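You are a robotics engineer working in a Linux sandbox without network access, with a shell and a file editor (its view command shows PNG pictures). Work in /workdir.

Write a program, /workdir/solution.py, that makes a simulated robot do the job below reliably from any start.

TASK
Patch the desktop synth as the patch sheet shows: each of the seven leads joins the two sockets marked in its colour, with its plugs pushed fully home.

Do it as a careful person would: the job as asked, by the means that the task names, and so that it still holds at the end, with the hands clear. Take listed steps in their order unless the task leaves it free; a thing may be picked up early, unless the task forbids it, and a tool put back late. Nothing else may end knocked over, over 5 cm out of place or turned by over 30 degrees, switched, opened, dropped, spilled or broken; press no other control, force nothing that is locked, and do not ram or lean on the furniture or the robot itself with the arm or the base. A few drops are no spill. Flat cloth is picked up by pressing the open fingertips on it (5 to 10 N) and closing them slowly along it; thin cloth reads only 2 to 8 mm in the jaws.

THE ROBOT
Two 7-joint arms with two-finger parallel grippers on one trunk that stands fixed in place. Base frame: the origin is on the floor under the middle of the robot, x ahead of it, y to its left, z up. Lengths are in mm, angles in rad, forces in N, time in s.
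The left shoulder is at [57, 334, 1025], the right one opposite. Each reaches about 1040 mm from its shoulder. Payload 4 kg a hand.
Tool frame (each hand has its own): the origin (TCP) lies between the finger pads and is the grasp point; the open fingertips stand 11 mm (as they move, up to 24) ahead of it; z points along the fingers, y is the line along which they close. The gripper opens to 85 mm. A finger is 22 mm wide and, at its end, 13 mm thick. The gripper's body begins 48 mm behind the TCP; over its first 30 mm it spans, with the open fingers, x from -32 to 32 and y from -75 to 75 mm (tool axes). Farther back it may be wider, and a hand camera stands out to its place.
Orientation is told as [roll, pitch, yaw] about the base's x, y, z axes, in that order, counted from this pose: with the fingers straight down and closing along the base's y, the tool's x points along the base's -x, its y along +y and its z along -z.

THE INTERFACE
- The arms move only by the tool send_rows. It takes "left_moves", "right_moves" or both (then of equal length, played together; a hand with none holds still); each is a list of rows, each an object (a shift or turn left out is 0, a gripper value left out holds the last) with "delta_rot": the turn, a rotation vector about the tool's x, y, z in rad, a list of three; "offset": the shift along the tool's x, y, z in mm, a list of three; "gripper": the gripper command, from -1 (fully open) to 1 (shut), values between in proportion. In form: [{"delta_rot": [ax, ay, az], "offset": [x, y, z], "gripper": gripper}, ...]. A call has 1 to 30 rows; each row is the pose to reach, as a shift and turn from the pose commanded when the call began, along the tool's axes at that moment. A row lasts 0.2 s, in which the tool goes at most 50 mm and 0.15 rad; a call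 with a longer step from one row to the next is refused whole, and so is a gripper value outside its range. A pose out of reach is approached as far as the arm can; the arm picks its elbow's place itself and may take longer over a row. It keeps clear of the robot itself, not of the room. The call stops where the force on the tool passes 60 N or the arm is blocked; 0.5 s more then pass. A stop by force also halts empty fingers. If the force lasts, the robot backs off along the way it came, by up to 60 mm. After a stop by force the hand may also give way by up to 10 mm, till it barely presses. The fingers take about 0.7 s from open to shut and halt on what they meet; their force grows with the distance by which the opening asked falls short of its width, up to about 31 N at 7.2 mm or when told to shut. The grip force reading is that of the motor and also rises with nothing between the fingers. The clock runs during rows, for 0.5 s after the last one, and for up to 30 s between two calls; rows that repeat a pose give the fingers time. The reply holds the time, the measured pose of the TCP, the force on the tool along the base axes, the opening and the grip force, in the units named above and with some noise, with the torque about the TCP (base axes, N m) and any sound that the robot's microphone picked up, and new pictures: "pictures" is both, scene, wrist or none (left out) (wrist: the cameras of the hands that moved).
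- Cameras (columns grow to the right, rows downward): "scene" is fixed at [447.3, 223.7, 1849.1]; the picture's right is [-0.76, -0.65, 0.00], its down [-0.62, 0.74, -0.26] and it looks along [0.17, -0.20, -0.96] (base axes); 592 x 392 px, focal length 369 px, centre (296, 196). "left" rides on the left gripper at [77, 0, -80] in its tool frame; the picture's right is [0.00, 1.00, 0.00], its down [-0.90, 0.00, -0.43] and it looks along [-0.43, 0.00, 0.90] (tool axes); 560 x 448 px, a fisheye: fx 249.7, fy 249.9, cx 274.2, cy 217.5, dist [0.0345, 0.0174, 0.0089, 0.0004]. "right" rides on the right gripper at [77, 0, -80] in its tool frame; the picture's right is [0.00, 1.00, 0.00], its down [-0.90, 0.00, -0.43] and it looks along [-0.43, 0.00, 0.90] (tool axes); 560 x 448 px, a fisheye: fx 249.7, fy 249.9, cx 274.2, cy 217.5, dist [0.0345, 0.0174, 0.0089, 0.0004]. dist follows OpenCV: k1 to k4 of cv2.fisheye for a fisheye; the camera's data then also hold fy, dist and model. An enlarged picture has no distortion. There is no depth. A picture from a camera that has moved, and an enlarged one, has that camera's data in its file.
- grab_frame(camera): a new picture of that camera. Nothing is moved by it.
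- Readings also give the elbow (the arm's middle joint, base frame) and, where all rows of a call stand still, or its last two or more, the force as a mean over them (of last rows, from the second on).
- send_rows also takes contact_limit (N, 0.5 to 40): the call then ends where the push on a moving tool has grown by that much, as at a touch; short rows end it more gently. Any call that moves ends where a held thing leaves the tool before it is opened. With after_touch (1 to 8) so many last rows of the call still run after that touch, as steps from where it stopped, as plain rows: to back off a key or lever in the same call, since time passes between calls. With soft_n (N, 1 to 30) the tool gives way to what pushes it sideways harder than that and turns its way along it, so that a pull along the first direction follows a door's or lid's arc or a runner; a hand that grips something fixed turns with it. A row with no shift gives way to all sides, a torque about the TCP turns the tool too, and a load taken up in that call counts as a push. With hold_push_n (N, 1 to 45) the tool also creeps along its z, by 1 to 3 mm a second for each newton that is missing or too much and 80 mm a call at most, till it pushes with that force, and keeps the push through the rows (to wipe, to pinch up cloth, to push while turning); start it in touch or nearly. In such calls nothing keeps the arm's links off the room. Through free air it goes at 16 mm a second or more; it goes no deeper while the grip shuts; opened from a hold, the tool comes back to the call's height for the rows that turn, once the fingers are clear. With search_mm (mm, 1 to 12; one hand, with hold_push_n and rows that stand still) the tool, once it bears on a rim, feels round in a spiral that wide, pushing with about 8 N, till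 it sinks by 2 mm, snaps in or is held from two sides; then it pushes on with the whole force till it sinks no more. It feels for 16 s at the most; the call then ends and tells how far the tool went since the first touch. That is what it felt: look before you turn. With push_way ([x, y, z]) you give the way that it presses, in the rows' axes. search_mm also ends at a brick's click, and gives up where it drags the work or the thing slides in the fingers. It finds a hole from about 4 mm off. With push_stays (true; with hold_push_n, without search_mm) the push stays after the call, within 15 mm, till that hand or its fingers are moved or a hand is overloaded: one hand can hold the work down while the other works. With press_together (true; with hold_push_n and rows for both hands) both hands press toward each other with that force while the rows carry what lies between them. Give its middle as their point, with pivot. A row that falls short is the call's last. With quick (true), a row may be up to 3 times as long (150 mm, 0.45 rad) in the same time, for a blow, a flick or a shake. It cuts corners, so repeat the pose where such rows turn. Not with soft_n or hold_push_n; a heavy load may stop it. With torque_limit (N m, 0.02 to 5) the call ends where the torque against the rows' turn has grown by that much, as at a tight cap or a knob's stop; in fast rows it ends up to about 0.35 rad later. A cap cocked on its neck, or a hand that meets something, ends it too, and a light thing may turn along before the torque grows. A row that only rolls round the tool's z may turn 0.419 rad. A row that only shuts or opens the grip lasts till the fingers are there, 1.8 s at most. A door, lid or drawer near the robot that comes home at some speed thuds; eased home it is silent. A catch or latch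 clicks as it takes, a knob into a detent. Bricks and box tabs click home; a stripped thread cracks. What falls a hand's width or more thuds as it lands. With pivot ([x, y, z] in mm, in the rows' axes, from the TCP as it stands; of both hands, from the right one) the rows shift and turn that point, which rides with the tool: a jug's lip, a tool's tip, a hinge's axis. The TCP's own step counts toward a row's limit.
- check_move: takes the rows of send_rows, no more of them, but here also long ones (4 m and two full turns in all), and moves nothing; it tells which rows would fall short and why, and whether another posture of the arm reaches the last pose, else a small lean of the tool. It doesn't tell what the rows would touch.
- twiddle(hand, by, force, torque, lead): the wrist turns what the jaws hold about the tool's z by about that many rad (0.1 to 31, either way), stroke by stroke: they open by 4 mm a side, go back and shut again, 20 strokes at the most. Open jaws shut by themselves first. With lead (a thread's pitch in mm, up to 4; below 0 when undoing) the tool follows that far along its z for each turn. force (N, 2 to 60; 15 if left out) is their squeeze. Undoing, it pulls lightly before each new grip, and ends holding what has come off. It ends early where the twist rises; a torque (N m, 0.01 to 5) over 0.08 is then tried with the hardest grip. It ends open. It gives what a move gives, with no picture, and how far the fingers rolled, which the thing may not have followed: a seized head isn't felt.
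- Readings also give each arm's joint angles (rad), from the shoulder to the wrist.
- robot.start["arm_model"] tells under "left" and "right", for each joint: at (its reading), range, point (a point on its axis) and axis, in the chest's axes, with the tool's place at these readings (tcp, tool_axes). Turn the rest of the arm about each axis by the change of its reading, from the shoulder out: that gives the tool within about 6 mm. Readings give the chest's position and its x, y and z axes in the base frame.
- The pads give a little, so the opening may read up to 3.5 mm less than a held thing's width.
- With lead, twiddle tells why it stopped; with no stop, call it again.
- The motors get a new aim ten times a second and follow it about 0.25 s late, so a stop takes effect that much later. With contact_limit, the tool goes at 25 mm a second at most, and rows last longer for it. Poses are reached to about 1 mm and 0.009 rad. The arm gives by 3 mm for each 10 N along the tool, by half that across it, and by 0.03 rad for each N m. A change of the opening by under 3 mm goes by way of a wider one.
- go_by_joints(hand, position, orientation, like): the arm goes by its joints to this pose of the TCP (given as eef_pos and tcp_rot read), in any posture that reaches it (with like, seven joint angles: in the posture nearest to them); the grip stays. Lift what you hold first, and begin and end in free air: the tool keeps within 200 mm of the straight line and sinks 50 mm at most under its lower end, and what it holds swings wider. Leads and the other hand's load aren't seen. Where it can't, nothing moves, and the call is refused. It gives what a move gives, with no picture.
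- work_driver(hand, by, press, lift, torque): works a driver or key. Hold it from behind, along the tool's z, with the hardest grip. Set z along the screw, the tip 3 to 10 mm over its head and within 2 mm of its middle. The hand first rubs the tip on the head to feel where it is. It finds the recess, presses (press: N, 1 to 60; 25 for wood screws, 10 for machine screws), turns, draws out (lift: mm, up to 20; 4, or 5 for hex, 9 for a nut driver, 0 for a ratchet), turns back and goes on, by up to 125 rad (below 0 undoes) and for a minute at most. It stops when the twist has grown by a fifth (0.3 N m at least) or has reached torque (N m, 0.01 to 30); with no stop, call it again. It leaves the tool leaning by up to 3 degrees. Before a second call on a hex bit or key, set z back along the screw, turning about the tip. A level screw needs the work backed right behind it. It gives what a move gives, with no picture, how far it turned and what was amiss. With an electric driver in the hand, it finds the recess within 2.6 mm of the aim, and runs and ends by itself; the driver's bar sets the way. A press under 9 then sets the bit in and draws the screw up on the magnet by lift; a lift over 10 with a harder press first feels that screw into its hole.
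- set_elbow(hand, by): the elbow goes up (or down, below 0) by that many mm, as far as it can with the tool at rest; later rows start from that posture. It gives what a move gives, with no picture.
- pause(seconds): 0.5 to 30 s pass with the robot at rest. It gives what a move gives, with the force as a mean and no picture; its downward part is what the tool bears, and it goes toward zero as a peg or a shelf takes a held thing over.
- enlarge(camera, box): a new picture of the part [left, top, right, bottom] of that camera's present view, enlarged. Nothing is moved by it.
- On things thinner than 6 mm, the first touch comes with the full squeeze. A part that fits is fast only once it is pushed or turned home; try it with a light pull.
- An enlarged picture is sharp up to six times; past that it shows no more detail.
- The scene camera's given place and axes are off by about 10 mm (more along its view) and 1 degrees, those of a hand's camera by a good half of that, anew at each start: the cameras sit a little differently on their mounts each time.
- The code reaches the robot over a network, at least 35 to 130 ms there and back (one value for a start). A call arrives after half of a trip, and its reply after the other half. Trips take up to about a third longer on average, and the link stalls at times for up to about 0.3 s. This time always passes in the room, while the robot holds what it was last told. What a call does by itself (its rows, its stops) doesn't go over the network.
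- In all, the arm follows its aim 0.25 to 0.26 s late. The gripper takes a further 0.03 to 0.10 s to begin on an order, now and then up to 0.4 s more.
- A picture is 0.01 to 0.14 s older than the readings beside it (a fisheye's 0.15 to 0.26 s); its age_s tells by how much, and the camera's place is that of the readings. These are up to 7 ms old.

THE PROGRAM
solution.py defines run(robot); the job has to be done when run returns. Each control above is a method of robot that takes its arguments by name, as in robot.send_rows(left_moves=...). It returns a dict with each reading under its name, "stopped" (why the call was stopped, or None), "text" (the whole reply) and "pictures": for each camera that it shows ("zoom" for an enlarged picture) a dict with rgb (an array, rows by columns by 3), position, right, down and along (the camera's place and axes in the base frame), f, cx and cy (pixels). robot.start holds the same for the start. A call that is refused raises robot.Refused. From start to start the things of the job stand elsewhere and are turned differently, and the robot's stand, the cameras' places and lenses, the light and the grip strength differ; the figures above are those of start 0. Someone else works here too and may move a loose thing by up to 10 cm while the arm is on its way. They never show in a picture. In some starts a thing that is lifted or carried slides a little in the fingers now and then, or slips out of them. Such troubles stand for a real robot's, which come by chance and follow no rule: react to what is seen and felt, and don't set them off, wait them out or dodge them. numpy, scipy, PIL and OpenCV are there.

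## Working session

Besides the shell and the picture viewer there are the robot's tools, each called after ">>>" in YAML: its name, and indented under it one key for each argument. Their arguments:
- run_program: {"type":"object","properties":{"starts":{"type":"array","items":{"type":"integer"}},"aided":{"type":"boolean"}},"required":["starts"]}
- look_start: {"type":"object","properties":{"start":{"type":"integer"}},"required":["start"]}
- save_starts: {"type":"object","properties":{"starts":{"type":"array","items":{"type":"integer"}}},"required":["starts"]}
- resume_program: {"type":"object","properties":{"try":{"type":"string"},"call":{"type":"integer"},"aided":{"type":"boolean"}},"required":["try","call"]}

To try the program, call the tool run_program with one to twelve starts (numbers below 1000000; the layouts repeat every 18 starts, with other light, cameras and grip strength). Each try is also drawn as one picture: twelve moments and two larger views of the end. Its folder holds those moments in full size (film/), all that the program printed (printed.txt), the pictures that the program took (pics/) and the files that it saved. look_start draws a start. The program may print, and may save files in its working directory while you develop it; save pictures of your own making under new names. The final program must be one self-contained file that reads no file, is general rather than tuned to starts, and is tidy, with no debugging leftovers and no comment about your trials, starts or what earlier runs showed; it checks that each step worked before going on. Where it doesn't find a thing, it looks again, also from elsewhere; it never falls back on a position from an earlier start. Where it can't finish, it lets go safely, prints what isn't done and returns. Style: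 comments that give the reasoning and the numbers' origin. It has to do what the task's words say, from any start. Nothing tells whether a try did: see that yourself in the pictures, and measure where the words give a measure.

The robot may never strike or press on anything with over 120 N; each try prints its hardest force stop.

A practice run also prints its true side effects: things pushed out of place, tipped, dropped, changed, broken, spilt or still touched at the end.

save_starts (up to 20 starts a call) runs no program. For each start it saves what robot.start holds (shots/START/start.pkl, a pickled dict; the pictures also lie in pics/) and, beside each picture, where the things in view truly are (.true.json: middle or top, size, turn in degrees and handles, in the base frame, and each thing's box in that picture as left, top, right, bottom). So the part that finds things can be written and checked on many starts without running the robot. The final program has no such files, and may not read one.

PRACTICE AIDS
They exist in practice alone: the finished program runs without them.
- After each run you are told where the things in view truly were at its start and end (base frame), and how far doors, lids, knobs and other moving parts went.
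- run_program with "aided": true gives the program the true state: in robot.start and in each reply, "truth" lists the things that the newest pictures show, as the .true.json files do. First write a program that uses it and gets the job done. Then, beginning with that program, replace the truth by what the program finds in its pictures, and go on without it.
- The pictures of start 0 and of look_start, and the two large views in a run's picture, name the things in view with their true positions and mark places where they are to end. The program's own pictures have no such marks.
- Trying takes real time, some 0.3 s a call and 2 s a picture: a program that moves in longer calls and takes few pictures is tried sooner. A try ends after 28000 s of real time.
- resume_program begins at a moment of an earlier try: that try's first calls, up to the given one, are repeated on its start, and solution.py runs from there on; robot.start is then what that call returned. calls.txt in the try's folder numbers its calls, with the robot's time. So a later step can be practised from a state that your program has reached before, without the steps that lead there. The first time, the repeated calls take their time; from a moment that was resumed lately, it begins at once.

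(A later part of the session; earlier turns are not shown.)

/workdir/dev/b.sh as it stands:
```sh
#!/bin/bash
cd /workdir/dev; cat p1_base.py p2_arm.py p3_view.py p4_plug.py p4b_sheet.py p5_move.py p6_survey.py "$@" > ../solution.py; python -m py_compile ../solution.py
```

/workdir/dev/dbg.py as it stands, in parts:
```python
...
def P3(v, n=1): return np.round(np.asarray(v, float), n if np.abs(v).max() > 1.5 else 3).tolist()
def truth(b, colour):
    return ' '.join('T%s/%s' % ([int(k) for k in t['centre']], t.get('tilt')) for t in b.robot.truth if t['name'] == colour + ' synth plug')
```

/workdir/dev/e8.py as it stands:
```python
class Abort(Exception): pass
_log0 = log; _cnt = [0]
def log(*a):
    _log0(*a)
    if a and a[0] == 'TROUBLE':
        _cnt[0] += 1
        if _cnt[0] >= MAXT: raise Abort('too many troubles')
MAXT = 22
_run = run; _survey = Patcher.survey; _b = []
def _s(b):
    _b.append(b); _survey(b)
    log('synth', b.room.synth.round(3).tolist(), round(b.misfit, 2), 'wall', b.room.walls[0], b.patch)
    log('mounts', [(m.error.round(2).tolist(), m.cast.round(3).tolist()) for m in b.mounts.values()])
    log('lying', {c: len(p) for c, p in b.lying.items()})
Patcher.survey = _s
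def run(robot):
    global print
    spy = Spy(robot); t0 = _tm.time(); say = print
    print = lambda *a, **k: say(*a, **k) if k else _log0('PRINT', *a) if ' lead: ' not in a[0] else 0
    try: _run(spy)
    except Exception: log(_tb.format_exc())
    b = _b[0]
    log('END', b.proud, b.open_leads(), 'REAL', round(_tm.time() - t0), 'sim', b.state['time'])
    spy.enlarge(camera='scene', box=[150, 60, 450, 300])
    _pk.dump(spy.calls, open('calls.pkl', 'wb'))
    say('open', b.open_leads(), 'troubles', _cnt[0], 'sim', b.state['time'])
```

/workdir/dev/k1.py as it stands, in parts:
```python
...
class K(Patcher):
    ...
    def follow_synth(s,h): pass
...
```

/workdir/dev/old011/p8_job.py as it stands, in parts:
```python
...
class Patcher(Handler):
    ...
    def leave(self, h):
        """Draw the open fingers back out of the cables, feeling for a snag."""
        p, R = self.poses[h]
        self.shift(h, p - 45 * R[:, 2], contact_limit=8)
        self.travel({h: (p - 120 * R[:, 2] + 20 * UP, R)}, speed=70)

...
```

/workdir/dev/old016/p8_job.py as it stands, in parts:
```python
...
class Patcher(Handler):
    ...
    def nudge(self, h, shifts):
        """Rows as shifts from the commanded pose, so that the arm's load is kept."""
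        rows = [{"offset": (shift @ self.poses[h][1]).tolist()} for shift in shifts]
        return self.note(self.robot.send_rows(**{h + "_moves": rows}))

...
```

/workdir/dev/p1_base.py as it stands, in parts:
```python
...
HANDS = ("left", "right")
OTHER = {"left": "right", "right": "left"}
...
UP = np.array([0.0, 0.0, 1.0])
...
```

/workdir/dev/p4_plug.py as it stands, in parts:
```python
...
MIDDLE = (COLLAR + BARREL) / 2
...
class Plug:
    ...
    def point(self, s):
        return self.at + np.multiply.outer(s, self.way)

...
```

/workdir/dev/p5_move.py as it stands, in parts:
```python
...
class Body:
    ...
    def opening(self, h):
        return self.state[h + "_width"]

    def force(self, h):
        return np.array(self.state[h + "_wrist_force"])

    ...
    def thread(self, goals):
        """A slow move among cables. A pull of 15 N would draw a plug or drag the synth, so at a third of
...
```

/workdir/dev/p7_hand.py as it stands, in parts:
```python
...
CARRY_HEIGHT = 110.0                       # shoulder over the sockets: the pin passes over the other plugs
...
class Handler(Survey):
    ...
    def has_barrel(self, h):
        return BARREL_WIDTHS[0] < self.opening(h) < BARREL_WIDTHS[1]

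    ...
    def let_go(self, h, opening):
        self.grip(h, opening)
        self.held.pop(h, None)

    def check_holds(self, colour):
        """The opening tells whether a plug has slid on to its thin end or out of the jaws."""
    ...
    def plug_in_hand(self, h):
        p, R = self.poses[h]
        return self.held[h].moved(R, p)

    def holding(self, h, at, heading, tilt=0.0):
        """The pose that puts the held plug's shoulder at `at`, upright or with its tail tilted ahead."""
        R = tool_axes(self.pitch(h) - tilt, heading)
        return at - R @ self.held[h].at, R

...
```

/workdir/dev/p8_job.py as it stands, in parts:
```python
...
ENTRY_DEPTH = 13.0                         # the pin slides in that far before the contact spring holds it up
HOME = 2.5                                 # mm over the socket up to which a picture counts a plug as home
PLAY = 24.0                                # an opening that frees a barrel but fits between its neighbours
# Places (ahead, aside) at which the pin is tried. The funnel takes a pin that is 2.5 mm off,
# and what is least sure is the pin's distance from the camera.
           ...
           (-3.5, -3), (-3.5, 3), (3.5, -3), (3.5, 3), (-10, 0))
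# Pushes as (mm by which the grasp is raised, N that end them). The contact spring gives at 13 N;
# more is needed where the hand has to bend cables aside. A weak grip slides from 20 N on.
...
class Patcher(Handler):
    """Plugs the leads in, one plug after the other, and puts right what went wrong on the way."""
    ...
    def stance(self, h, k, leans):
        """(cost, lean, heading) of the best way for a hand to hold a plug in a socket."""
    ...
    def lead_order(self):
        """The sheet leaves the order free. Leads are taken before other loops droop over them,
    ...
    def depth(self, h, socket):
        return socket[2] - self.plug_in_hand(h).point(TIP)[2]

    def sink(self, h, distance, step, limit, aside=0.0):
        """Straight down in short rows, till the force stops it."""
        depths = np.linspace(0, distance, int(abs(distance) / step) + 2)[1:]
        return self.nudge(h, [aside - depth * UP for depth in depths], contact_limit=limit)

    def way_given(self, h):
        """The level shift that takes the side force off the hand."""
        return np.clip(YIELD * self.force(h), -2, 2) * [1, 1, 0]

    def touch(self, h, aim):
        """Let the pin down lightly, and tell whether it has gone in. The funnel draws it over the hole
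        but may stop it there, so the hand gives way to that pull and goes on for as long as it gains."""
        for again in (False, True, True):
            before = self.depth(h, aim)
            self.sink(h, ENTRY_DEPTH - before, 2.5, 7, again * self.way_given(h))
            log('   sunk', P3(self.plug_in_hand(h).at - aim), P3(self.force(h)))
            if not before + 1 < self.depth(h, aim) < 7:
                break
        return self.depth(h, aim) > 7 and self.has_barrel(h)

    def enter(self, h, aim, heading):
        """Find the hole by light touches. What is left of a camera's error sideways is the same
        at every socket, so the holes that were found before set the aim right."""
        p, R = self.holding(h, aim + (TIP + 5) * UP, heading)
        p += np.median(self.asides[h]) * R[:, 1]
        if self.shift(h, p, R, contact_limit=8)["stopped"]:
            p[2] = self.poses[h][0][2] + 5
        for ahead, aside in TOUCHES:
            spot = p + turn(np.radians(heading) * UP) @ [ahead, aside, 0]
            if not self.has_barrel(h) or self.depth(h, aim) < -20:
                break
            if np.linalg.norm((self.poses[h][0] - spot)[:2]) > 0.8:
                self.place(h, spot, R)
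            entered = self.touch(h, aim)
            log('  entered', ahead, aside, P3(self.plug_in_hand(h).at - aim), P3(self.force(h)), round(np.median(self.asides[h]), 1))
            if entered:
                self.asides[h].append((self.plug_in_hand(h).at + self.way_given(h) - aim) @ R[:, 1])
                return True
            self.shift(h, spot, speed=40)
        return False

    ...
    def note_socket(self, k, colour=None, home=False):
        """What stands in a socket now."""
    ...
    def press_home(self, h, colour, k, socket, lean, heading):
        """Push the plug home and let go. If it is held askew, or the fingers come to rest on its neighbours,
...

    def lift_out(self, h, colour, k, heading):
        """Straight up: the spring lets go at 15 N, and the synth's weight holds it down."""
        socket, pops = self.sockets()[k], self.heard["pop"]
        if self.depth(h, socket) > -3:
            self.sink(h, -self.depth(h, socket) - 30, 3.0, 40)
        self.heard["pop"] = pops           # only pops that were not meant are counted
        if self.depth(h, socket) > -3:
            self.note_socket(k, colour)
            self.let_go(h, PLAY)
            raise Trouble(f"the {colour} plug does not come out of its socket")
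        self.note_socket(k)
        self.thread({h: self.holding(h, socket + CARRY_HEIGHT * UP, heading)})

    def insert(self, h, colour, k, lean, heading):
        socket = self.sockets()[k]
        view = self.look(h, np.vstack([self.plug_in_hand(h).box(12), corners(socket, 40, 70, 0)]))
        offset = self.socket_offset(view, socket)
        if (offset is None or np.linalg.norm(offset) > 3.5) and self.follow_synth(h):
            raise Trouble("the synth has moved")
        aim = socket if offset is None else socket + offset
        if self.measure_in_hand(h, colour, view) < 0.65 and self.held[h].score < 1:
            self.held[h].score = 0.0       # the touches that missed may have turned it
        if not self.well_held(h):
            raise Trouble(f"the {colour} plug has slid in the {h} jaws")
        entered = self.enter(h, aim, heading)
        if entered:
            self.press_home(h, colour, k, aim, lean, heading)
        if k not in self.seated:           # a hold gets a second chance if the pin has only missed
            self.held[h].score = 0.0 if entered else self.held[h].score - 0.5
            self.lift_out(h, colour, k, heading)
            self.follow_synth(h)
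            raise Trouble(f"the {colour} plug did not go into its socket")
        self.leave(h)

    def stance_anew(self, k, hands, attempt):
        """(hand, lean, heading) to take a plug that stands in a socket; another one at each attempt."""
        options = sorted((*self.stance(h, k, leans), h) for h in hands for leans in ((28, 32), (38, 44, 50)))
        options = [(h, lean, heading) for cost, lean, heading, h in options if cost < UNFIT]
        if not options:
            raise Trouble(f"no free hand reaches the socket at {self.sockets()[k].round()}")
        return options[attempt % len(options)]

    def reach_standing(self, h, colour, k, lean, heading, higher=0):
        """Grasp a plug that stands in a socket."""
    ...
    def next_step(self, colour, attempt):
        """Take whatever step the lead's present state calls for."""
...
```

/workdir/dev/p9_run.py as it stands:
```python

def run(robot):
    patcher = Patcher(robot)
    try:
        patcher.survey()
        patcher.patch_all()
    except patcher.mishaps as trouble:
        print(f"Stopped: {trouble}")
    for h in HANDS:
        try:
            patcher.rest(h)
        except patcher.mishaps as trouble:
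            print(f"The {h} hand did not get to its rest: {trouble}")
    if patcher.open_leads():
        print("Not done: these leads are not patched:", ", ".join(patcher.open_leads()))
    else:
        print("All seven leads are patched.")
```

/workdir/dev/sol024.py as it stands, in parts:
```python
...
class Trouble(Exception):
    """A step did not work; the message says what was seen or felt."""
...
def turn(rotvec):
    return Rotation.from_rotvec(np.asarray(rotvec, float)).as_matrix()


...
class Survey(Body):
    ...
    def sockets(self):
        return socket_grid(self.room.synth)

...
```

```bash
cd /workdir && grep -n -E 'LEAD|INJECT|TROUBLE|pop|thud' runs/025_start373/log.txt | cut -c1-170 | head -50
```

```text
72:LEAD yellow {'left': 1, 'right': 11} t 101.7
95:TROUBLE yellow the right fingers met something beside the yellow plug t 132.4
199:TROUBLE yellow the yellow plug has slid in the left jaws t 245.5
343:LEAD green {'left': 10, 'right': 3} t 371.0
467:TROUBLE green the dangling green plug moves away from the right hand t 477.3
561:LEAD white {'left': 2, 'right': 12} t 567.1
765:INJECT 2 right
766:TROUBLE white injected: hold given up t 768.2
777:#385 send_rows t=796.9 {'contact_limit': 40} | l [736.4, -82.3, 893.5] F[-0.4, 0.9, -2.8] w3.3 q[0.77, 0.93, 0.54, 1.2, -0.96, 0.57, -2.37] e[309, 96, 1274] heard: po
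800:#402 send_rows t=835.9 {'contact_limit': 5} | l [672.0, -79.9, 1005.8] F[1.4, -1.2, -3.7] w3.9 q[0.73, 0.68, 0.46, 1.28, -0.86, 0.74, -2.19] e[263, 154, 1352] | r [65
832:TROUBLE white stopped in row 14 (left hand): the force on the tool changed by as much as was asked; the commanded pose now l t 913.3
866:TROUBLE white stopped in row 15 (left hand): the force on the tool changed by as much as was asked; the commanded pose now l t 997.6
900:TROUBLE white stopped in row 14 (left hand): the force on the tool changed by as much as was asked; the commanded pose now l t 1081.7
934:TROUBLE white stopped in row 14 (left hand): the force on the tool changed by as much as was asked; the commanded pose now l t 1163.2
968:TROUBLE white stopped in row 14 (left hand): the force on the tool changed by as much as was asked; the commanded pose now l t 1244.1
1002:TROUBLE white stopped in row 15 (left hand): the force on the tool changed by as much as was asked; the commanded pose now l t 1324.8
1036:TROUBLE white stopped in row 14 (left hand): the force on the tool changed by as much as was asked; the commanded pose now l t 1404.8
1070:TROUBLE white stopped in row 14 (left hand): the force on the tool changed by as much as was asked; the commanded pose now l t 1485.2
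1111:LEAD purple {'left': 13, 'right': 7} t 1585.1
1280:INJECT 3 right
1300:TROUBLE purple the purple plug did not go into its socket t 1777.2
1384:INSPECT doubts {3, 10} proud [3, 3, 3, 3] set() gone [10, 10, 10, 10] {'snap': 7, 'pop': 1}
1385:LEAD green {'left': 10, 'right': 3} t 1855.2
1398:#786 send_rows t=1880.3 {'contact_limit': 40} | r [749.3, -123.2, 894.5] F[0.1, 0.1, -0.5] w13.8 q[0.27, 0.82, 0.15, 1.23, -0.52, 0.71, -2.32] e[358, -251, 1312] hea
1865:LEAD white {'left': 2, 'right': 12} t 2295.1
1901:TROUBLE white the white lead was not found t 2357.4
1930:TROUBLE white the white lead was not found t 2400.5
1959:TROUBLE white the white lead was not found t 2444.1
1988:TROUBLE white the white lead was not found t 2488.6
2017:TROUBLE white the white lead was not found t 2532.3
2046:TROUBLE white the white lead was not found t 2576.9
2075:TROUBLE white the white lead was not found t 2622.4
2104:TROUBLE white the white lead was not found t 2667.2
2133:TROUBLE white the white lead was not found t 2711.1
2163:    log('TROUBLE', colour, str(trouble)[:110], 't', self.state['time'])
```

```bash
cd /workdir && sed -n 755,803p runs/025_start373/log.txt | cut -c1-330; sed -n 1070,1111p runs/025_start373/log.txt | cut -c1-200; ls runs/025_start373/film runs/025_start373/pics | head -30
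```

```text
#369 send_rows t=754.4 {'contact_limit': 5} | l [720.3, -71.9, 842.2] F[0.3, -0.4, -0.1] w22.9 q[0.6, 0.92, 0.16, 1.36, -0.91, 0.25, -2.23] e[339, 147, 1279] stopped in row 2 (left hand): the force on the tool changed by as much as was asked; the commanded pose now lies on the row's line, as far along as the tool got
SNAG stopped in row 2 (left hand): the force on the tool changed 
#370 send_rows t=755.1  | l [725.7, -77.4, 840.4] F[0.4, 0.6, -0.3] w23.1 q[0.61, 0.93, 0.18, 1.33, -0.91, 0.26, -2.25] e[341, 139, 1273]
#371 send_rows t=756.6 {'contact_limit': 5} | l [722.6, -78.1, 863.0] F[0.3, 0.4, -0.1] w23.1 q[0.65, 0.9, 0.24, 1.34, -0.89, 0.31, -2.3] e[327, 134, 1285]
#372 send_rows t=762.1 {'contact_limit': 5} | l [658.2, -27.4, 957.6] F[-0.5, -0.8, -0.1] w23.1 q[0.68, 0.61, 0.3, 1.58, -0.85, 0.36, -2.29] e[251, 182, 1370]
#373 go_by_joints t=765.9  | l [480.1, 195.4, 1059.7] F[-0.2, 0.6, 0.1] w23.1 q[1.27, 0.32, 1.46, 1.77, -0.66, 1.2, -1.93] e[110, 200, 1420]
#374 send_rows t=768.2 {'contact_limit': 5} | r [692.0, -180.1, 947.2] F[0.4, -0.2, -0.2] w14.5 q[-0.05, 0.61, -0.13, 1.58, -0.72, 0.56, -1.86] e[300, -346, 1368]
#375 enlarge t= {'camera': 'right', 'box': [161, 0, 367, 351]}
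  rings [[-0.263, -0.656], [-0.449, -0.429], [-0.582, -0.275], [-0.327, -0.765], [-0.417, -0.543], [-0.49, -0.323]] [0.863, 0.599, 0.741, 0.948, 0.0]
  in hand right [16.2, -0.0, 40.2] 38 -> [([7.7, 1.7, -0.6], 0.47), ([-3.5, 1.3, -0.0], 0.46), ([0.8, -4.2, 0.3], 0.87), ([2.6, -6.9, 0.2], 0.79), ([1.349, 1.371, 0.047], 0.63)] 2 T[741, -88, 803]/0 T[704, -169, 914]/1
INJECT 2 right
TROUBLE white injected: hold given up t 768.2
#376 pause t=771.2 {'seconds': 0.8}
#377 send_rows t=773.7 {'contact_limit': 5} | r [713.7, -216.3, 946.4] F[-0.2, 0.1, -0.8] w14.5 q[-0.11, 0.65, -0.12, 1.5, -0.71, 0.63, -1.83] e[312, -363, 1358]
#378 send_rows t=774.8  | l [479.9, 195.5, 1059.7] F[-0.4, 0.2, 0.0] w27.7 q[1.27, 0.32, 1.46, 1.77, -0.66, 1.2, -1.93] e[111, 203, 1423]
#379 go_by_joints t=777.8  | l [660.2, -27.1, 972.1] F[0.4, 0.6, -0.1] w27.7 q[0.84, 0.64, 0.57, 1.51, -0.91, 0.56, -2.3] e[235, 145, 1360]
#380 send_rows t=783.2 {'contact_limit': 5} | l [711.0, -65.9, 870.6] F[1.2, 0.3, -1.1] w27.7 q[0.74, 0.89, 0.44, 1.36, -1.03, 0.45, -2.22] e[306, 111, 1290]
#381 enlarge t= {'camera': 'left', 'box': [234, 104, 319, 282]}
  standing white 0.47 [-0.1, -0.3, -1.7] [([0.584, 0.765, 0.606], 0.85), ([0.575, 0.77, 0.608], 0.85)] T[741, -88, 803]/0 T[725, -205, 914]/1
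#382 send_rows t=786.0 {'contact_limit': 12} | l [734.0, -81.8, 838.4] F[-2.5, 2.4, 4.2] w27.7 q[0.73, 0.99, 0.44, 1.25, -1.04, 0.45, -2.25] e[328, 99, 1254]
#383 send_rows t=786.7 {'contact_limit': 12} | l [734.4, -82.2, 837.8] F[-2.5, 2.2, 5.0] w27.7 q[0.73, 0.99, 0.44, 1.25, -1.04, 0.44, -2.25] e[328, 99, 1254]
#384 send_rows t=792.3  | l [734.9, -82.2, 836.8] F[-1.3, 1.9, 4.7] w14.9 q[0.73, 0.99, 0.43, 1.25, -1.05, 0.44, -2.24] e[328, 100, 1254]
#385 send_rows t=796.9 {'contact_limit': 40} | l [736.4, -82.3, 893.5] F[-0.4, 0.9, -2.8] w3.3 q[0.77, 0.93, 0.54, 1.2, -0.96, 0.57, -2.37] e[309, 96, 1274] heard: pop
#386 send_rows t=799.0 {'contact_limit': 5} | l [733.2, -84.4, 919.2] F[-1.2, -0.2, -3.7] w3.3 q[0.78, 0.9, 0.57, 1.17, -0.92, 0.64, -2.43] e[299, 99, 1283] stopped in row 2 (left hand): the force on the tool changed by as much as was asked; the commanded pose now lies on the row's line, as far along as the tool got
SNAG stopped in row 2 (left hand): the force on the tool changed 
#387 send_rows t=800.4  | l [737.4, -81.6, 894.5] F[1.2, 0.6, -0.4] w3.3 q[0.76, 0.93, 0.52, 1.21, -0.97, 0.55, -2.36] e[309, 100, 1272]
#388 send_rows t=801.9 {'contact_limit': 5} | l [734.3, -84.4, 918.2] F[-2.6, 0.2, -3.0] w3.9 q[0.78, 0.9, 0.56, 1.18, -0.93, 0.62, -2.42] e[300, 99, 1281]
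#389 send_rows t=803.3 {'contact_limit': 5} | l [731.6, -86.2, 924.3] F[-2.0, 0.3, -3.9] w3.9 q[0.79, 0.9, 0.58, 1.16, -0.91, 0.65, -2.44] e[302, 99, 1282] stopped in row 2 (left hand): the force on the tool changed by as much as was asked; the commanded pose now lies on the row's line, as far along as the tool got
SNAG stopped in row 2 (left hand): the force on the tool changed 
#390 send_rows t=805.5  | l [737.5, -81.8, 894.9] F[1.3, 1.1, -0.1] w3.9 q[0.76, 0.93, 0.53, 1.2, -0.96, 0.56, -2.37] e[308, 101, 1277]
#391 send_rows t=807.6 {'contact_limit': 5} | l [733.4, -67.2, 915.9] F[-2.1, -0.8, -3.0] w3.9 q[0.75, 0.88, 0.53, 1.22, -0.94, 0.6, -2.36] e[300, 112, 1292] stopped in row 2 (left hand): the force on the tool changed by as much as was asked; the commanded pose now lies on the row's line, as far along as the tool got
SNAG stopped in row 2 (left hand): the force on the tool changed 
#392 send_rows t=809.7  | l [739.9, -82.3, 895.3] F[1.7, 0.4, -0.1] w3.9 q[0.77, 0.93, 0.53, 1.19, -0.95, 0.56, -2.38] e[308, 97, 1273]
#393 send_rows t=812.3 {'contact_limit': 5} | l [733.1, -102.6, 921.6] F[-2.2, 0.9, -3.0] w3.9 q[0.82, 0.93, 0.6, 1.12, -0.89, 0.65, -2.5] e[298, 90, 1274] stopped in row 2 (left hand): the force on the tool changed by as much as was asked; the commanded pose now lies on the row's line, as far along as the tool got
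SNAG stopped in row 2 (left hand): the force on the tool changed 
#394 send_rows t=813.8  | l [739.2, -82.3, 894.6] F[1.2, 1.0, 0.2] w3.9 q[0.76, 0.93, 0.52, 1.2, -0.95, 0.55, -2.38] e[308, 103, 1273]
#395 send_rows t=817.3 {'contact_limit': 9} | l [729.9, -86.4, 926.6] F[-3.2, -0.2, -4.0] w3.9 q[0.78, 0.89, 0.56, 1.17, -0.9, 0.64, -2.44] e[297, 103, 1286] stopped in row 14 (left hand): the force on the tool changed by as much as was asked; the commanded pose now lies on the row's line, as far along as the tool got
SNAG stopped in row 14 (left hand): the force on the tool changed
#396 send_rows t=818.9  | l [737.8, -81.4, 897.8] F[1.0, 1.3, 0.9] w3.9 q[0.76, 0.92, 0.52, 1.2, -0.94, 0.56, -2.39] e[308, 101, 1277]
#397 send_rows t=820.9 {'contact_limit': 9} | l [736.1, -82.6, 916.0] F[-1.2, -0.2, -1.7] w3.9 q[0.77, 0.9, 0.54, 1.18, -0.92, 0.6, -2.41] e[302, 102, 1283]
#398 send_rows t=823.3 {'contact_limit': 9} | l [728.7, -83.8, 928.0] F[-2.4, -1.0, -4.8] w3.9 q[0.78, 0.89, 0.57, 1.16, -0.89, 0.66, -2.45] e[298, 104, 1288] stopped in row 9 (left hand): the force on the tool changed by as much as was asked; the commanded pose now lies on the row's line, as far along as the tool got
SNAG stopped in row 9 (left hand): the force on the tool changed 
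#399 send_rows t=824.9  | l [739.1, -81.7, 897.6] F[0.2, 0.4, 0.9] w3.9 q[0.76, 0.93, 0.52, 1.19, -0.93, 0.56, -2.39] e[309, 102, 1275]
#400 send_rows t=828.3 {'contact_limit': 9} | l [730.1, -61.2, 922.2] F[-3.7, -4.1, -6.1] w3.9 q[0.74, 0.86, 0.52, 1.23, -0.92, 0.61, -2.37] e[304, 115, 1297]
#401 send_rows t=831.1 {'contact_limit': 9} | l [734.6, -79.2, 938.8] F[-4.9, -0.1, -11.5] w3.9 q[0.78, 0.87, 0.57, 1.16, -0.88, 0.65, -2.45] e[296, 104, 1292]
#402 send_rows t=835.9 {'contact_limit': 5} | l [672.0, -79.9, 1005.8] F[1.4, -1.2, -3.7] w3.9 q[0.73, 0.68, 0.46, 1.28, -0.86, 0.74, -2.19] e[263, 154, 1352] | r [659.6, -220.4, 1002.0] F[0.0, -0.9, -0.9] w14.5 q[-0.11, 0.46, -0.09, 1.64, -0.7, 0.66, -1.89] e[243, -356, 1400] heard: pop stopped in row 4 (left hand): the force o
SNAG stopped in row 4 (left hand): the force on the tool changed 
#403 send_rows t=839.1  | l [733.3, -78.2, 942.7] F[1.1, 0.4, 1.0] w3.9 q[0.78, 0.87, 0.56, 1.17, -0.87, 0.65, -2.46] e[295, 109, 1296] | r [714.8, -213.4, 945.9] F[0.7, -0.3, -0.3] w14.5 q[-0.1, 0.65, -0.1, 1.49, -0.72, 0.63, -1.83] e[312, -361, 1358]
#404 send_rows t=840.6 {'contact_limit': 5} | l [734.3, -79.4, 962.2] F[0.3, 0.3, -0.5] w3.9 q[0.79, 0.85, 0.59, 1.13, -0.85, 0.69, -2.5] e[287, 109, 1296] | r [714.1, -216.2, 971.7] F[1.0, -0.5, 0.2] w14.5 q[-0.09, 0.62, -0.07, 1.46, -0.69, 0.69, -1.87] e[304, -358, 1368]
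TROUBLE white stopped in row 14 (left hand): the force on the tool changed by as much as was asked; the commanded pose now l t 1485.2
#601 pause t=1486.5 {'seconds': 0.8}
#602 send_rows t=1491.1 {'contact_limit': 5} | l [656.3, -79.2, 1009.7] F[2.3, -0.6, -3.7] w3.9 q[0.67, 0.65, 0.35, 1.3, -0.8, 0.74, -2.19] e[263, 172, 1356] | r [649.9, -221.1, 1009.9] F[0.2, 0.5, 0.
SNAG stopped in row 5 (left hand): the force on the tool changed 
#603 send_rows t=1494.1  | l [727.4, -81.6, 961.6] F[0.4, -0.5, 0.5] w3.9 q[0.74, 0.82, 0.48, 1.19, -0.81, 0.62, -2.47] e[290, 124, 1309] | r [715.4, -218.7, 949.3] F[-1.0, -0.3, 0.3] w14.5 q[0.09, 0.
#604 send_rows t=1495.6 {'contact_limit': 5} | l [727.4, -78.6, 985.5] F[0.3, 1.1, 0.1] w3.9 q[0.75, 0.79, 0.5, 1.15, -0.78, 0.68, -2.5] e[285, 129, 1316] | r [714.4, -218.0, 973.8] F[0.3, -0.1, -0.3]
#605 send_rows t=1499.4 {'contact_limit': 5} | l [664.3, -79.8, 1015.5] F[1.3, -0.4, -3.9] w3.9 q[0.69, 0.65, 0.38, 1.28, -0.78, 0.74, -2.24] e[261, 168, 1356] | r [658.8, -219.9, 1012.5] F[-1.1, 0.1,
SNAG stopped in row 4 (left hand): the force on the tool changed 
#606 send_rows t=1502.2  | l [726.3, -82.1, 962.1] F[-0.1, 0.6, -0.6] w3.9 q[0.74, 0.81, 0.47, 1.19, -0.81, 0.61, -2.46] e[289, 127, 1314] | r [713.8, -220.5, 949.6] F[-0.1, -0.9, -0.2] w14.5 q[0.09, 
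#607 send_rows t=1505.6 {'contact_limit': 5} | l [681.5, -56.9, 1007.4] F[0.6, 0.2, 0.3] w3.9 q[0.8, 0.65, 0.51, 1.35, -0.76, 0.62, -2.46] e[247, 150, 1355] | r [672.5, -194.0, 1001.6] F[-1.4, -0.2, -
#608 send_rows t=1507.2 {'contact_limit': 5} | l [668.8, -61.5, 1013.5] F[1.3, -2.0, -4.2] w3.9 q[0.78, 0.63, 0.47, 1.35, -0.76, 0.65, -2.4] e[245, 157, 1361] | r [660.9, -199.7, 1012.0] F[0.2, -0.4, 
SNAG stopped in row 2 (left hand): the force on the tool changed 
#609 send_rows t=1510.0  | l [726.7, -77.8, 962.0] F[0.4, 0.3, 0.0] w3.9 q[0.74, 0.81, 0.48, 1.19, -0.8, 0.62, -2.46] e[293, 130, 1310] | r [715.0, -218.9, 947.7] F[0.4, -0.1, -0.1] w14.5 q[0.09, 0.63
#610 send_rows t=1513.5 {'contact_limit': 5} | l [680.9, -103.7, 1009.3] F[0.9, -0.5, -1.2] w3.9 q[0.87, 0.72, 0.56, 1.24, -0.73, 0.67, -2.59] e[244, 120, 1339] | r [671.9, -245.8, 1004.9] F[0.8, -0.2
#611 send_rows t=1515.5 {'contact_limit': 5} | l [661.3, -98.8, 1016.9] F[2.3, -0.6, -4.0] w3.9 q[0.79, 0.67, 0.45, 1.28, -0.76, 0.7, -2.39] e[246, 148, 1355] | r [652.4, -235.5, 1019.1] F[-0.4, 0.1, 
SNAG stopped in row 3 (left hand): the force on the tool changed 
#612 send_rows t=1518.4  | l [727.3, -80.2, 961.4] F[-0.1, 0.3, -0.3] w3.9 q[0.74, 0.81, 0.47, 1.19, -0.81, 0.62, -2.45] e[292, 126, 1310] | r [716.2, -219.8, 948.9] F[0.1, 1.1, -0.4] w14.5 q[0.09, 0.
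#613 send_rows t=1523.8 {'contact_limit': 9} | l [669.8, -80.6, 1004.4] F[0.1, 0.3, -0.2] w3.9 q[0.69, 0.67, 0.37, 1.28, -0.8, 0.71, -2.24] e[269, 167, 1351] | r [664.2, -220.1, 996.6] F[-0.3, 0.0, 0.
#614 send_rows t=1525.7 {'contact_limit': 9} | l [654.9, -82.1, 1011.4] F[2.7, 0.4, -4.3] w3.9 q[0.67, 0.65, 0.35, 1.29, -0.78, 0.76, -2.18] e[263, 172, 1358] | r [648.6, -221.3, 1012.6] F[-0.5, -0.5,
SNAG stopped in row 7 (left hand): the force on the tool changed 
#615 send_rows t=1528.8  | l [727.0, -79.6, 963.3] F[-0.5, 0.2, 0.3] w3.9 q[0.73, 0.81, 0.46, 1.2, -0.81, 0.61, -2.44] e[288, 130, 1316] | r [713.2, -217.4, 948.4] F[0.2, 1.0, 0.6] w14.5 q[0.09, 0.63,
#616 send_rows t=1531.3 {'contact_limit': 9} | l [727.1, -80.5, 984.3] F[-0.1, 0.4, 0.6] w3.9 q[0.75, 0.8, 0.5, 1.15, -0.78, 0.68, -2.51] e[286, 128, 1317] | r [714.5, -220.2, 975.0] F[0.8, 0.6, -0.7]
#617 send_rows t=1536.2 {'contact_limit': 9} | l [669.2, -81.0, 1014.5] F[0.4, 0.5, -1.2] w3.9 q[0.7, 0.67, 0.39, 1.26, -0.78, 0.74, -2.27] e[266, 165, 1353] | r [663.5, -221.3, 1012.1] F[-0.4, 0.6, -
#618 send_rows t=1537.8 {'contact_limit': 9} | l [659.6, -78.2, 1013.5] F[3.0, -1.9, -4.4] w3.9 q[0.68, 0.65, 0.37, 1.28, -0.78, 0.75, -2.22] e[263, 170, 1359] | r [652.1, -220.0, 1017.2] F[-0.4, 0.1,
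SNAG stopped in row 5 (left hand): the force on the tool changed 
#619 send_rows t=1540.8  | l [726.8, -81.4, 961.7] F[-0.2, -0.3, 0.3] w3.9 q[0.74, 0.82, 0.48, 1.18, -0.8, 0.63, -2.47] e[291, 125, 1310] | r [713.6, -218.8, 947.7] F[-0.4, -0.2, -0.4] w14.5 q[0.09, 0
#620 send_rows t=1546.3 {'contact_limit': 9} | l [679.3, -54.8, 1008.7] F[0.2, -0.1, -1.3] w3.9 q[0.8, 0.65, 0.51, 1.35, -0.76, 0.62, -2.47] e[243, 149, 1360] | r [675.2, -194.7, 1004.0] F[-0.9, 0.4, 
#621 send_rows t=1549.3 {'contact_limit': 9} | l [661.8, -63.1, 1011.6] F[2.8, -1.8, -6.3] w3.9 q[0.74, 0.62, 0.43, 1.36, -0.78, 0.66, -2.32] e[246, 169, 1363] | r [657.1, -203.4, 1016.5] F[0.2, -0.2,
SNAG stopped in row 12 (left hand): the force on the tool changed
#622 send_rows t=1552.3  | l [726.1, -79.8, 961.7] F[-1.1, 0.2, 0.2] w3.9 q[0.74, 0.81, 0.48, 1.19, -0.8, 0.62, -2.46] e[291, 126, 1313] | r [712.7, -217.2, 950.0] F[-0.5, 0.3, -0.1] w14.5 q[0.1, 0.62
#623 send_rows t=1557.6 {'contact_limit': 9} | l [679.6, -105.3, 1009.3] F[-0.1, -0.3, -0.8] w3.9 q[0.87, 0.72, 0.56, 1.24, -0.73, 0.67, -2.59] e[239, 119, 1338] | r [674.3, -245.4, 1002.4] F[0.0, -0.
#624 send_rows t=1560.9 {'contact_limit': 9} | l [656.9, -94.7, 1015.9] F[2.0, -0.5, -4.9] w3.9 q[0.79, 0.65, 0.45, 1.3, -0.76, 0.7, -2.37] e[247, 154, 1356] | r [650.7, -234.8, 1019.7] F[-0.6, -0.9, 
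SNAG stopped in row 14 (left hand): the force on the tool changed
#625 send_rows t=1563.9  | l [726.2, -80.4, 962.2] F[0.2, 0.3, 0.3] w3.9 q[0.74, 0.81, 0.48, 1.19, -0.81, 0.62, -2.46] e[289, 125, 1313] | r [714.6, -221.0, 947.6] F[0.0, -0.3, 1.0] w14.5 q[0.09, 0.63
PRINT The white lead is put down where it is: stopped in row 14 (left hand): the force on the tool changed by as much as was asked; the commanded pose now lies on the row's line, as far along as the t
#626 send_rows t=1568.1 {'contact_limit': 4} | r [711.3, -219.7, 865.7] F[-0.6, 0.4, 2.5] w14.5 q[0.01, 0.75, 0.06, 1.62, -1.13, 0.52, -1.46] e[345, -334, 1332] stopped in row 4 (right hand): the forc
#627 send_rows t=1569.1  | r [711.2, -219.6, 864.5] F[-0.3, 0.3, -0.1] w40.5 q[0.02, 0.75, 0.07, 1.62, -1.11, 0.52, -1.48] e[347, -326, 1331]
#628 send_rows t=1574.5 {'contact_limit': 6} | r [657.4, -268.2, 959.2] F[0.3, 0.0, 0.3] w40.5 q[-0.02, 0.51, 0.17, 1.71, -0.96, 0.7, -1.58] e[265, -340, 1395]
#629 send_rows t=1578.6 {'contact_limit': 4} | l [724.8, -81.8, 884.9] F[0.0, -0.4, 0.9] w3.9 q[0.69, 0.89, 0.35, 1.28, -0.9, 0.44, -2.31] e[319, 125, 1289] stopped in row 5 (left hand): the force on 
#630 send_rows t=1579.7  | l [724.4, -81.9, 884.4] F[-0.2, 0.1, -0.5] w40.7 q[0.69, 0.89, 0.35, 1.28, -0.9, 0.44, -2.31] e[319, 125, 1289]
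#631 send_rows t=1585.1 {'contact_limit': 6} | l [665.1, -33.2, 978.4] F[-0.3, -0.6, 0.3] w40.7 q[0.74, 0.62, 0.42, 1.5, -0.83, 0.5, -2.32] e[247, 167, 1365]
LEAD purple {'left': 13, 'right': 7} t 1585.1
runs/025_start373/film:
00_0s.png
01_62s.png
02_142s.png
03_232s.png
04_371s.png
05_716s.png
06_884s.png
07_1220s.png
08_1506s.png
09_1854s.png
10_2531s.png
11_2712s.png

runs/025_start373/pics:
000_left.json
000_left.png
000_right.json
000_right.png
000_scene.json
000_scene.png
008_zoom.json
008_zoom.png
013_zoom.json
013_zoom.png
014_right.json
014_right.png
017_zoom.json
017_zoom.png
021_zoom.json
```

```bash
cd /workdir && mkdir -p dev/old026 && cp dev/p[0-9]*.py dev/old026/ && python - <<'E'
import sys; sys.path.insert(0,'dev')
from ed import sub, between
f='dev/p8_job.py'
import os; os.chdir('/workdir')
s=open(f).read()
a=s.index("# Places (ahead, aside) at which"); b=s.index("# Pushes as (mm")
s=s[:a]+'''# Places (ahead, aside) at which the pin is tried. The funnel takes a pin that is 2.5 mm off. What is least
# sure is the pin's distance from the camera; a cable that the plug has met has turned it toward the camera.
TOUCHES = ((0, 0), (-3, 0), (3, 0), (6, 0), (-1.5, -2.7), (-1.5, 2.7), (1.5, -2.7), (1.5, 2.7),
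           (-6, 0), (9, 0), (5.5, -2.7), (5.5, 2.7), (-9, 0), (12, 0))
'''+s[b:]
a=s.index("    def sink(self"); b=s.index("    def way_given")
s=s[:a]+'''    def sink(self, h, distance, step, limit, aside=0.0):
        """Straight down in short rows, till the force stops it."""
        depths = np.linspace(0, distance, min(int(abs(distance) / step) + 2, 31))[1:]
        return self.nudge(h, [aside - depth * UP for depth in depths], contact_limit=limit)

'''+s[b:]
a=s.index("    def touch(self"); b=s.index("    def enter(self")
s=s[:a]+'''    def touch(self, h, aim, stands):
        """Let the pin down lightly, and tell whether it has gone in. The funnel draws it over the hole but may
        stop it there, so the hand gives way to that pull and goes on firmly for as long as it gains. That turns
        a plug which stands on the panel between the pads, so it is spared at the depths where it stood before."""
        self.sink(h, ENTRY_DEPTH - self.depth(h, aim), 1.2, 2.5)
        log('   sunk', P3(self.plug_in_hand(h).at - aim), P3(self.force(h)), truth(self, self.colour))
        for _ in range(3):
            before = self.depth(h, aim)
            if before > 7 or any(abs(before - stand) < 0.35 for stand in stands):
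                break
            self.sink(h, ENTRY_DEPTH - before, 2.5, 7, self.way_given(h))
            log('   sunk', P3(self.plug_in_hand(h).at - aim), P3(self.force(h)), truth(self, self.colour))
            if self.depth(h, aim) < before + 1:
                stands.append(min(before, self.depth(h, aim)))
                break
        return self.depth(h, aim) > 7 and self.has_barrel(h)

'''+s[b:]
s=s.replace('''        for ahead, aside in TOUCHES:
''','''        stands = []
        for ahead, aside in TOUCHES:
''').replace("entered = self.touch(h, aim)","entered = self.touch(h, aim, stands)")
a=s.index("    def lift_out(self"); b=s.index("    def insert(self")
s=s[:a]+'''    def lift_out(self, h, colour, k, heading):
        """Straight up: the spring lets go at 10 N, and the synth's weight holds it down. Another lead's cable
        may have got between the pads too; it stops the pull as it slips out, or it is all that stays in them."""
        socket, pops = self.sockets()[k], self.heard["pop"]
        for _ in range(2):
            if self.depth(h, socket) > -3 and self.opening(h) > CABLE_WIDTH:
                self.sink(h, -self.depth(h, socket) - 30, 3.0, 40)
                log('  pulled', round(self.depth(h, socket), 1), self.opening(h), P3(self.force(h)), truth(self, colour))
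        popped, self.heard["pop"] = self.heard["pop"] > pops, pops     # only pops that were not meant are counted
        lost = self.opening(h) <= CABLE_WIDTH
        stuck = k in self.snapped and not popped if lost else self.depth(h, socket) > -3
        self.note_socket(k, colour if stuck else None)
        if stuck or lost and OTHER[h] in self.held:
            self.let_go(h, PLAY)
            raise Trouble(f"the {h} hand did not get the {colour} plug out of its socket")
        self.thread({h: self.holding(h, socket + CARRY_HEIGHT * UP, heading)})

'''+s[b:]
a=s.index("    def stance_anew(self"); b=s.index("        options = [(h, lean, heading) for cost")
s=s[:a]+'''    def stance_anew(self, k, hands, attempt):
        """(hand, lean, heading) to take a plug that stands in a socket; another one at each attempt. An arm that
        is stretched far lifts less than the spring holds, unless flat fingers bring its wrist nearer."""
        far = {h: np.linalg.norm((self.sockets()[k] - self.arms[h].shoulder)[:2]) > 770 for h in hands}
        options = sorted((*self.stance(h, k, leans), h) for h in hands
                         for leans in (((48,), (52,)) if far[h] else ((28, 32), (38, 44, 50))))
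'''+s[b:]
s=s.replace('''PLAY = 24.0 ''','''CABLE_WIDTH = 5.0                          # jaws that read less hold a cable at most
PLAY = 24.0 ''')
open(f,'w').write(s)
E
cat > dev/e16.py <<'E'
# experiment (dev only): far pulls with flat fingers; entries with an unknown tilt
def _true(b, colour, h):
    T = [t for t in b.robot.truth if t['name'] == colour + ' synth plug']
    return min(T, key=lambda t: np.linalg.norm(np.array(t['centre']) - b.poses[h][0]))
def _exp(b):
    colour = [c for c in b.lead_order() if c not in ('orange', 'purple')][0]
    seed = int(abs(b.robot.start['left_eef_pos'][0]) * 10)
    if b.room.synth[1] < -60: b.patch[colour] = [[7, 13], [6, 15]][seed % 2]
    b.colour, b.tried = colour, []
    for attempt in range(14):
        b.check_holds(colour)
        if b.seated: break
        try: b.next_step(colour, attempt // 4)
        except b.mishaps as t: log('TROUBLE', t)
    (k,) = b.seated; (h,) = [x for x in HANDS if x not in b.held]
    for c, tilt in enumerate((7, -5, 10, 4)):
        _, lean, heading = b.stance_anew(k, [h], c)
        b.reach_standing(h, colour, k, lean, heading)
        socket = b.sockets()[k]
        log('PULL', h, k, lean, round(heading), 'reach', round(np.linalg.norm((socket - b.arms[h].shoulder)[:2])), 'grip', b.state[h + '_grasp_force'], P3(b.force(h)))
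        try: b.lift_out(h, colour, k, heading)
        except Trouble as t: log('JAM', t); return
        b.follow_synth(h); socket = b.sockets()[k]
        # believe the plug to be turned about its middle, so that it is truly tilted when held "upright"
        plug = b.held[h]; spin = turn([0, np.radians(tilt), 0]); mid = plug.point(MIDDLE)
        b.held[h] = Plug(mid + spin @ (plug.at - mid), spin @ plug.way, 1.0)
        log('TILTED', tilt)
        if not b.enter(h, socket, heading): log('NO ENTRY'); return
        b.press_home(h, colour, k, socket, lean, heading)
        log('RESULT', tilt, k in b.seated, k in b.proud, truth(b, colour))
        if k not in b.seated: return
        b.leave(h); b.follow_synth(h)
Patcher.patch_all = _exp
E
dev/b.sh p7_hand.py p8_job.py p9_run.py dbg.py e16.py e8.py && grep -n "MIDDLE\b *=" dev/p4_plug.py; grep -n "^TIP\|^RELIEF\|^BARREL\|^COLLAR" dev/*.py | head -5
```

```text
54:MIDDLE = (COLLAR + BARREL) / 2
dev/p4_plug.py:53:TIP, COLLAR, BARREL, RELIEF = 30.0, -4.0, -36.0, -46.0
dev/p7_hand.py:8:BARREL_WIDTHS = (12.0, 15.3)               # readings with nothing but a barrel in the jaws
dev/p7_job.py:7:BARREL_WIDTHS = (12.0, 15.3)               # readings with nothing but a barrel in the jaws
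dev/p7_old.py:7:BARREL_WIDTHS = (12.0, 15.3)               # readings with nothing but a barrel in the jaws
dev/sol012.py:418:TIP, COLLAR, BARREL, RELIEF = 30.0, -4.0, -36.0, -46.0
```

```bash
cd /workdir && sed -i 's/enumerate((7, -5, 10, 4))/enumerate((-4, 6, -7, -10))/' dev/e16.py && dev/b.sh p7_hand.py p8_job.py p9_run.py dbg.py e16.py e8.py
```

```text
(no output)
```

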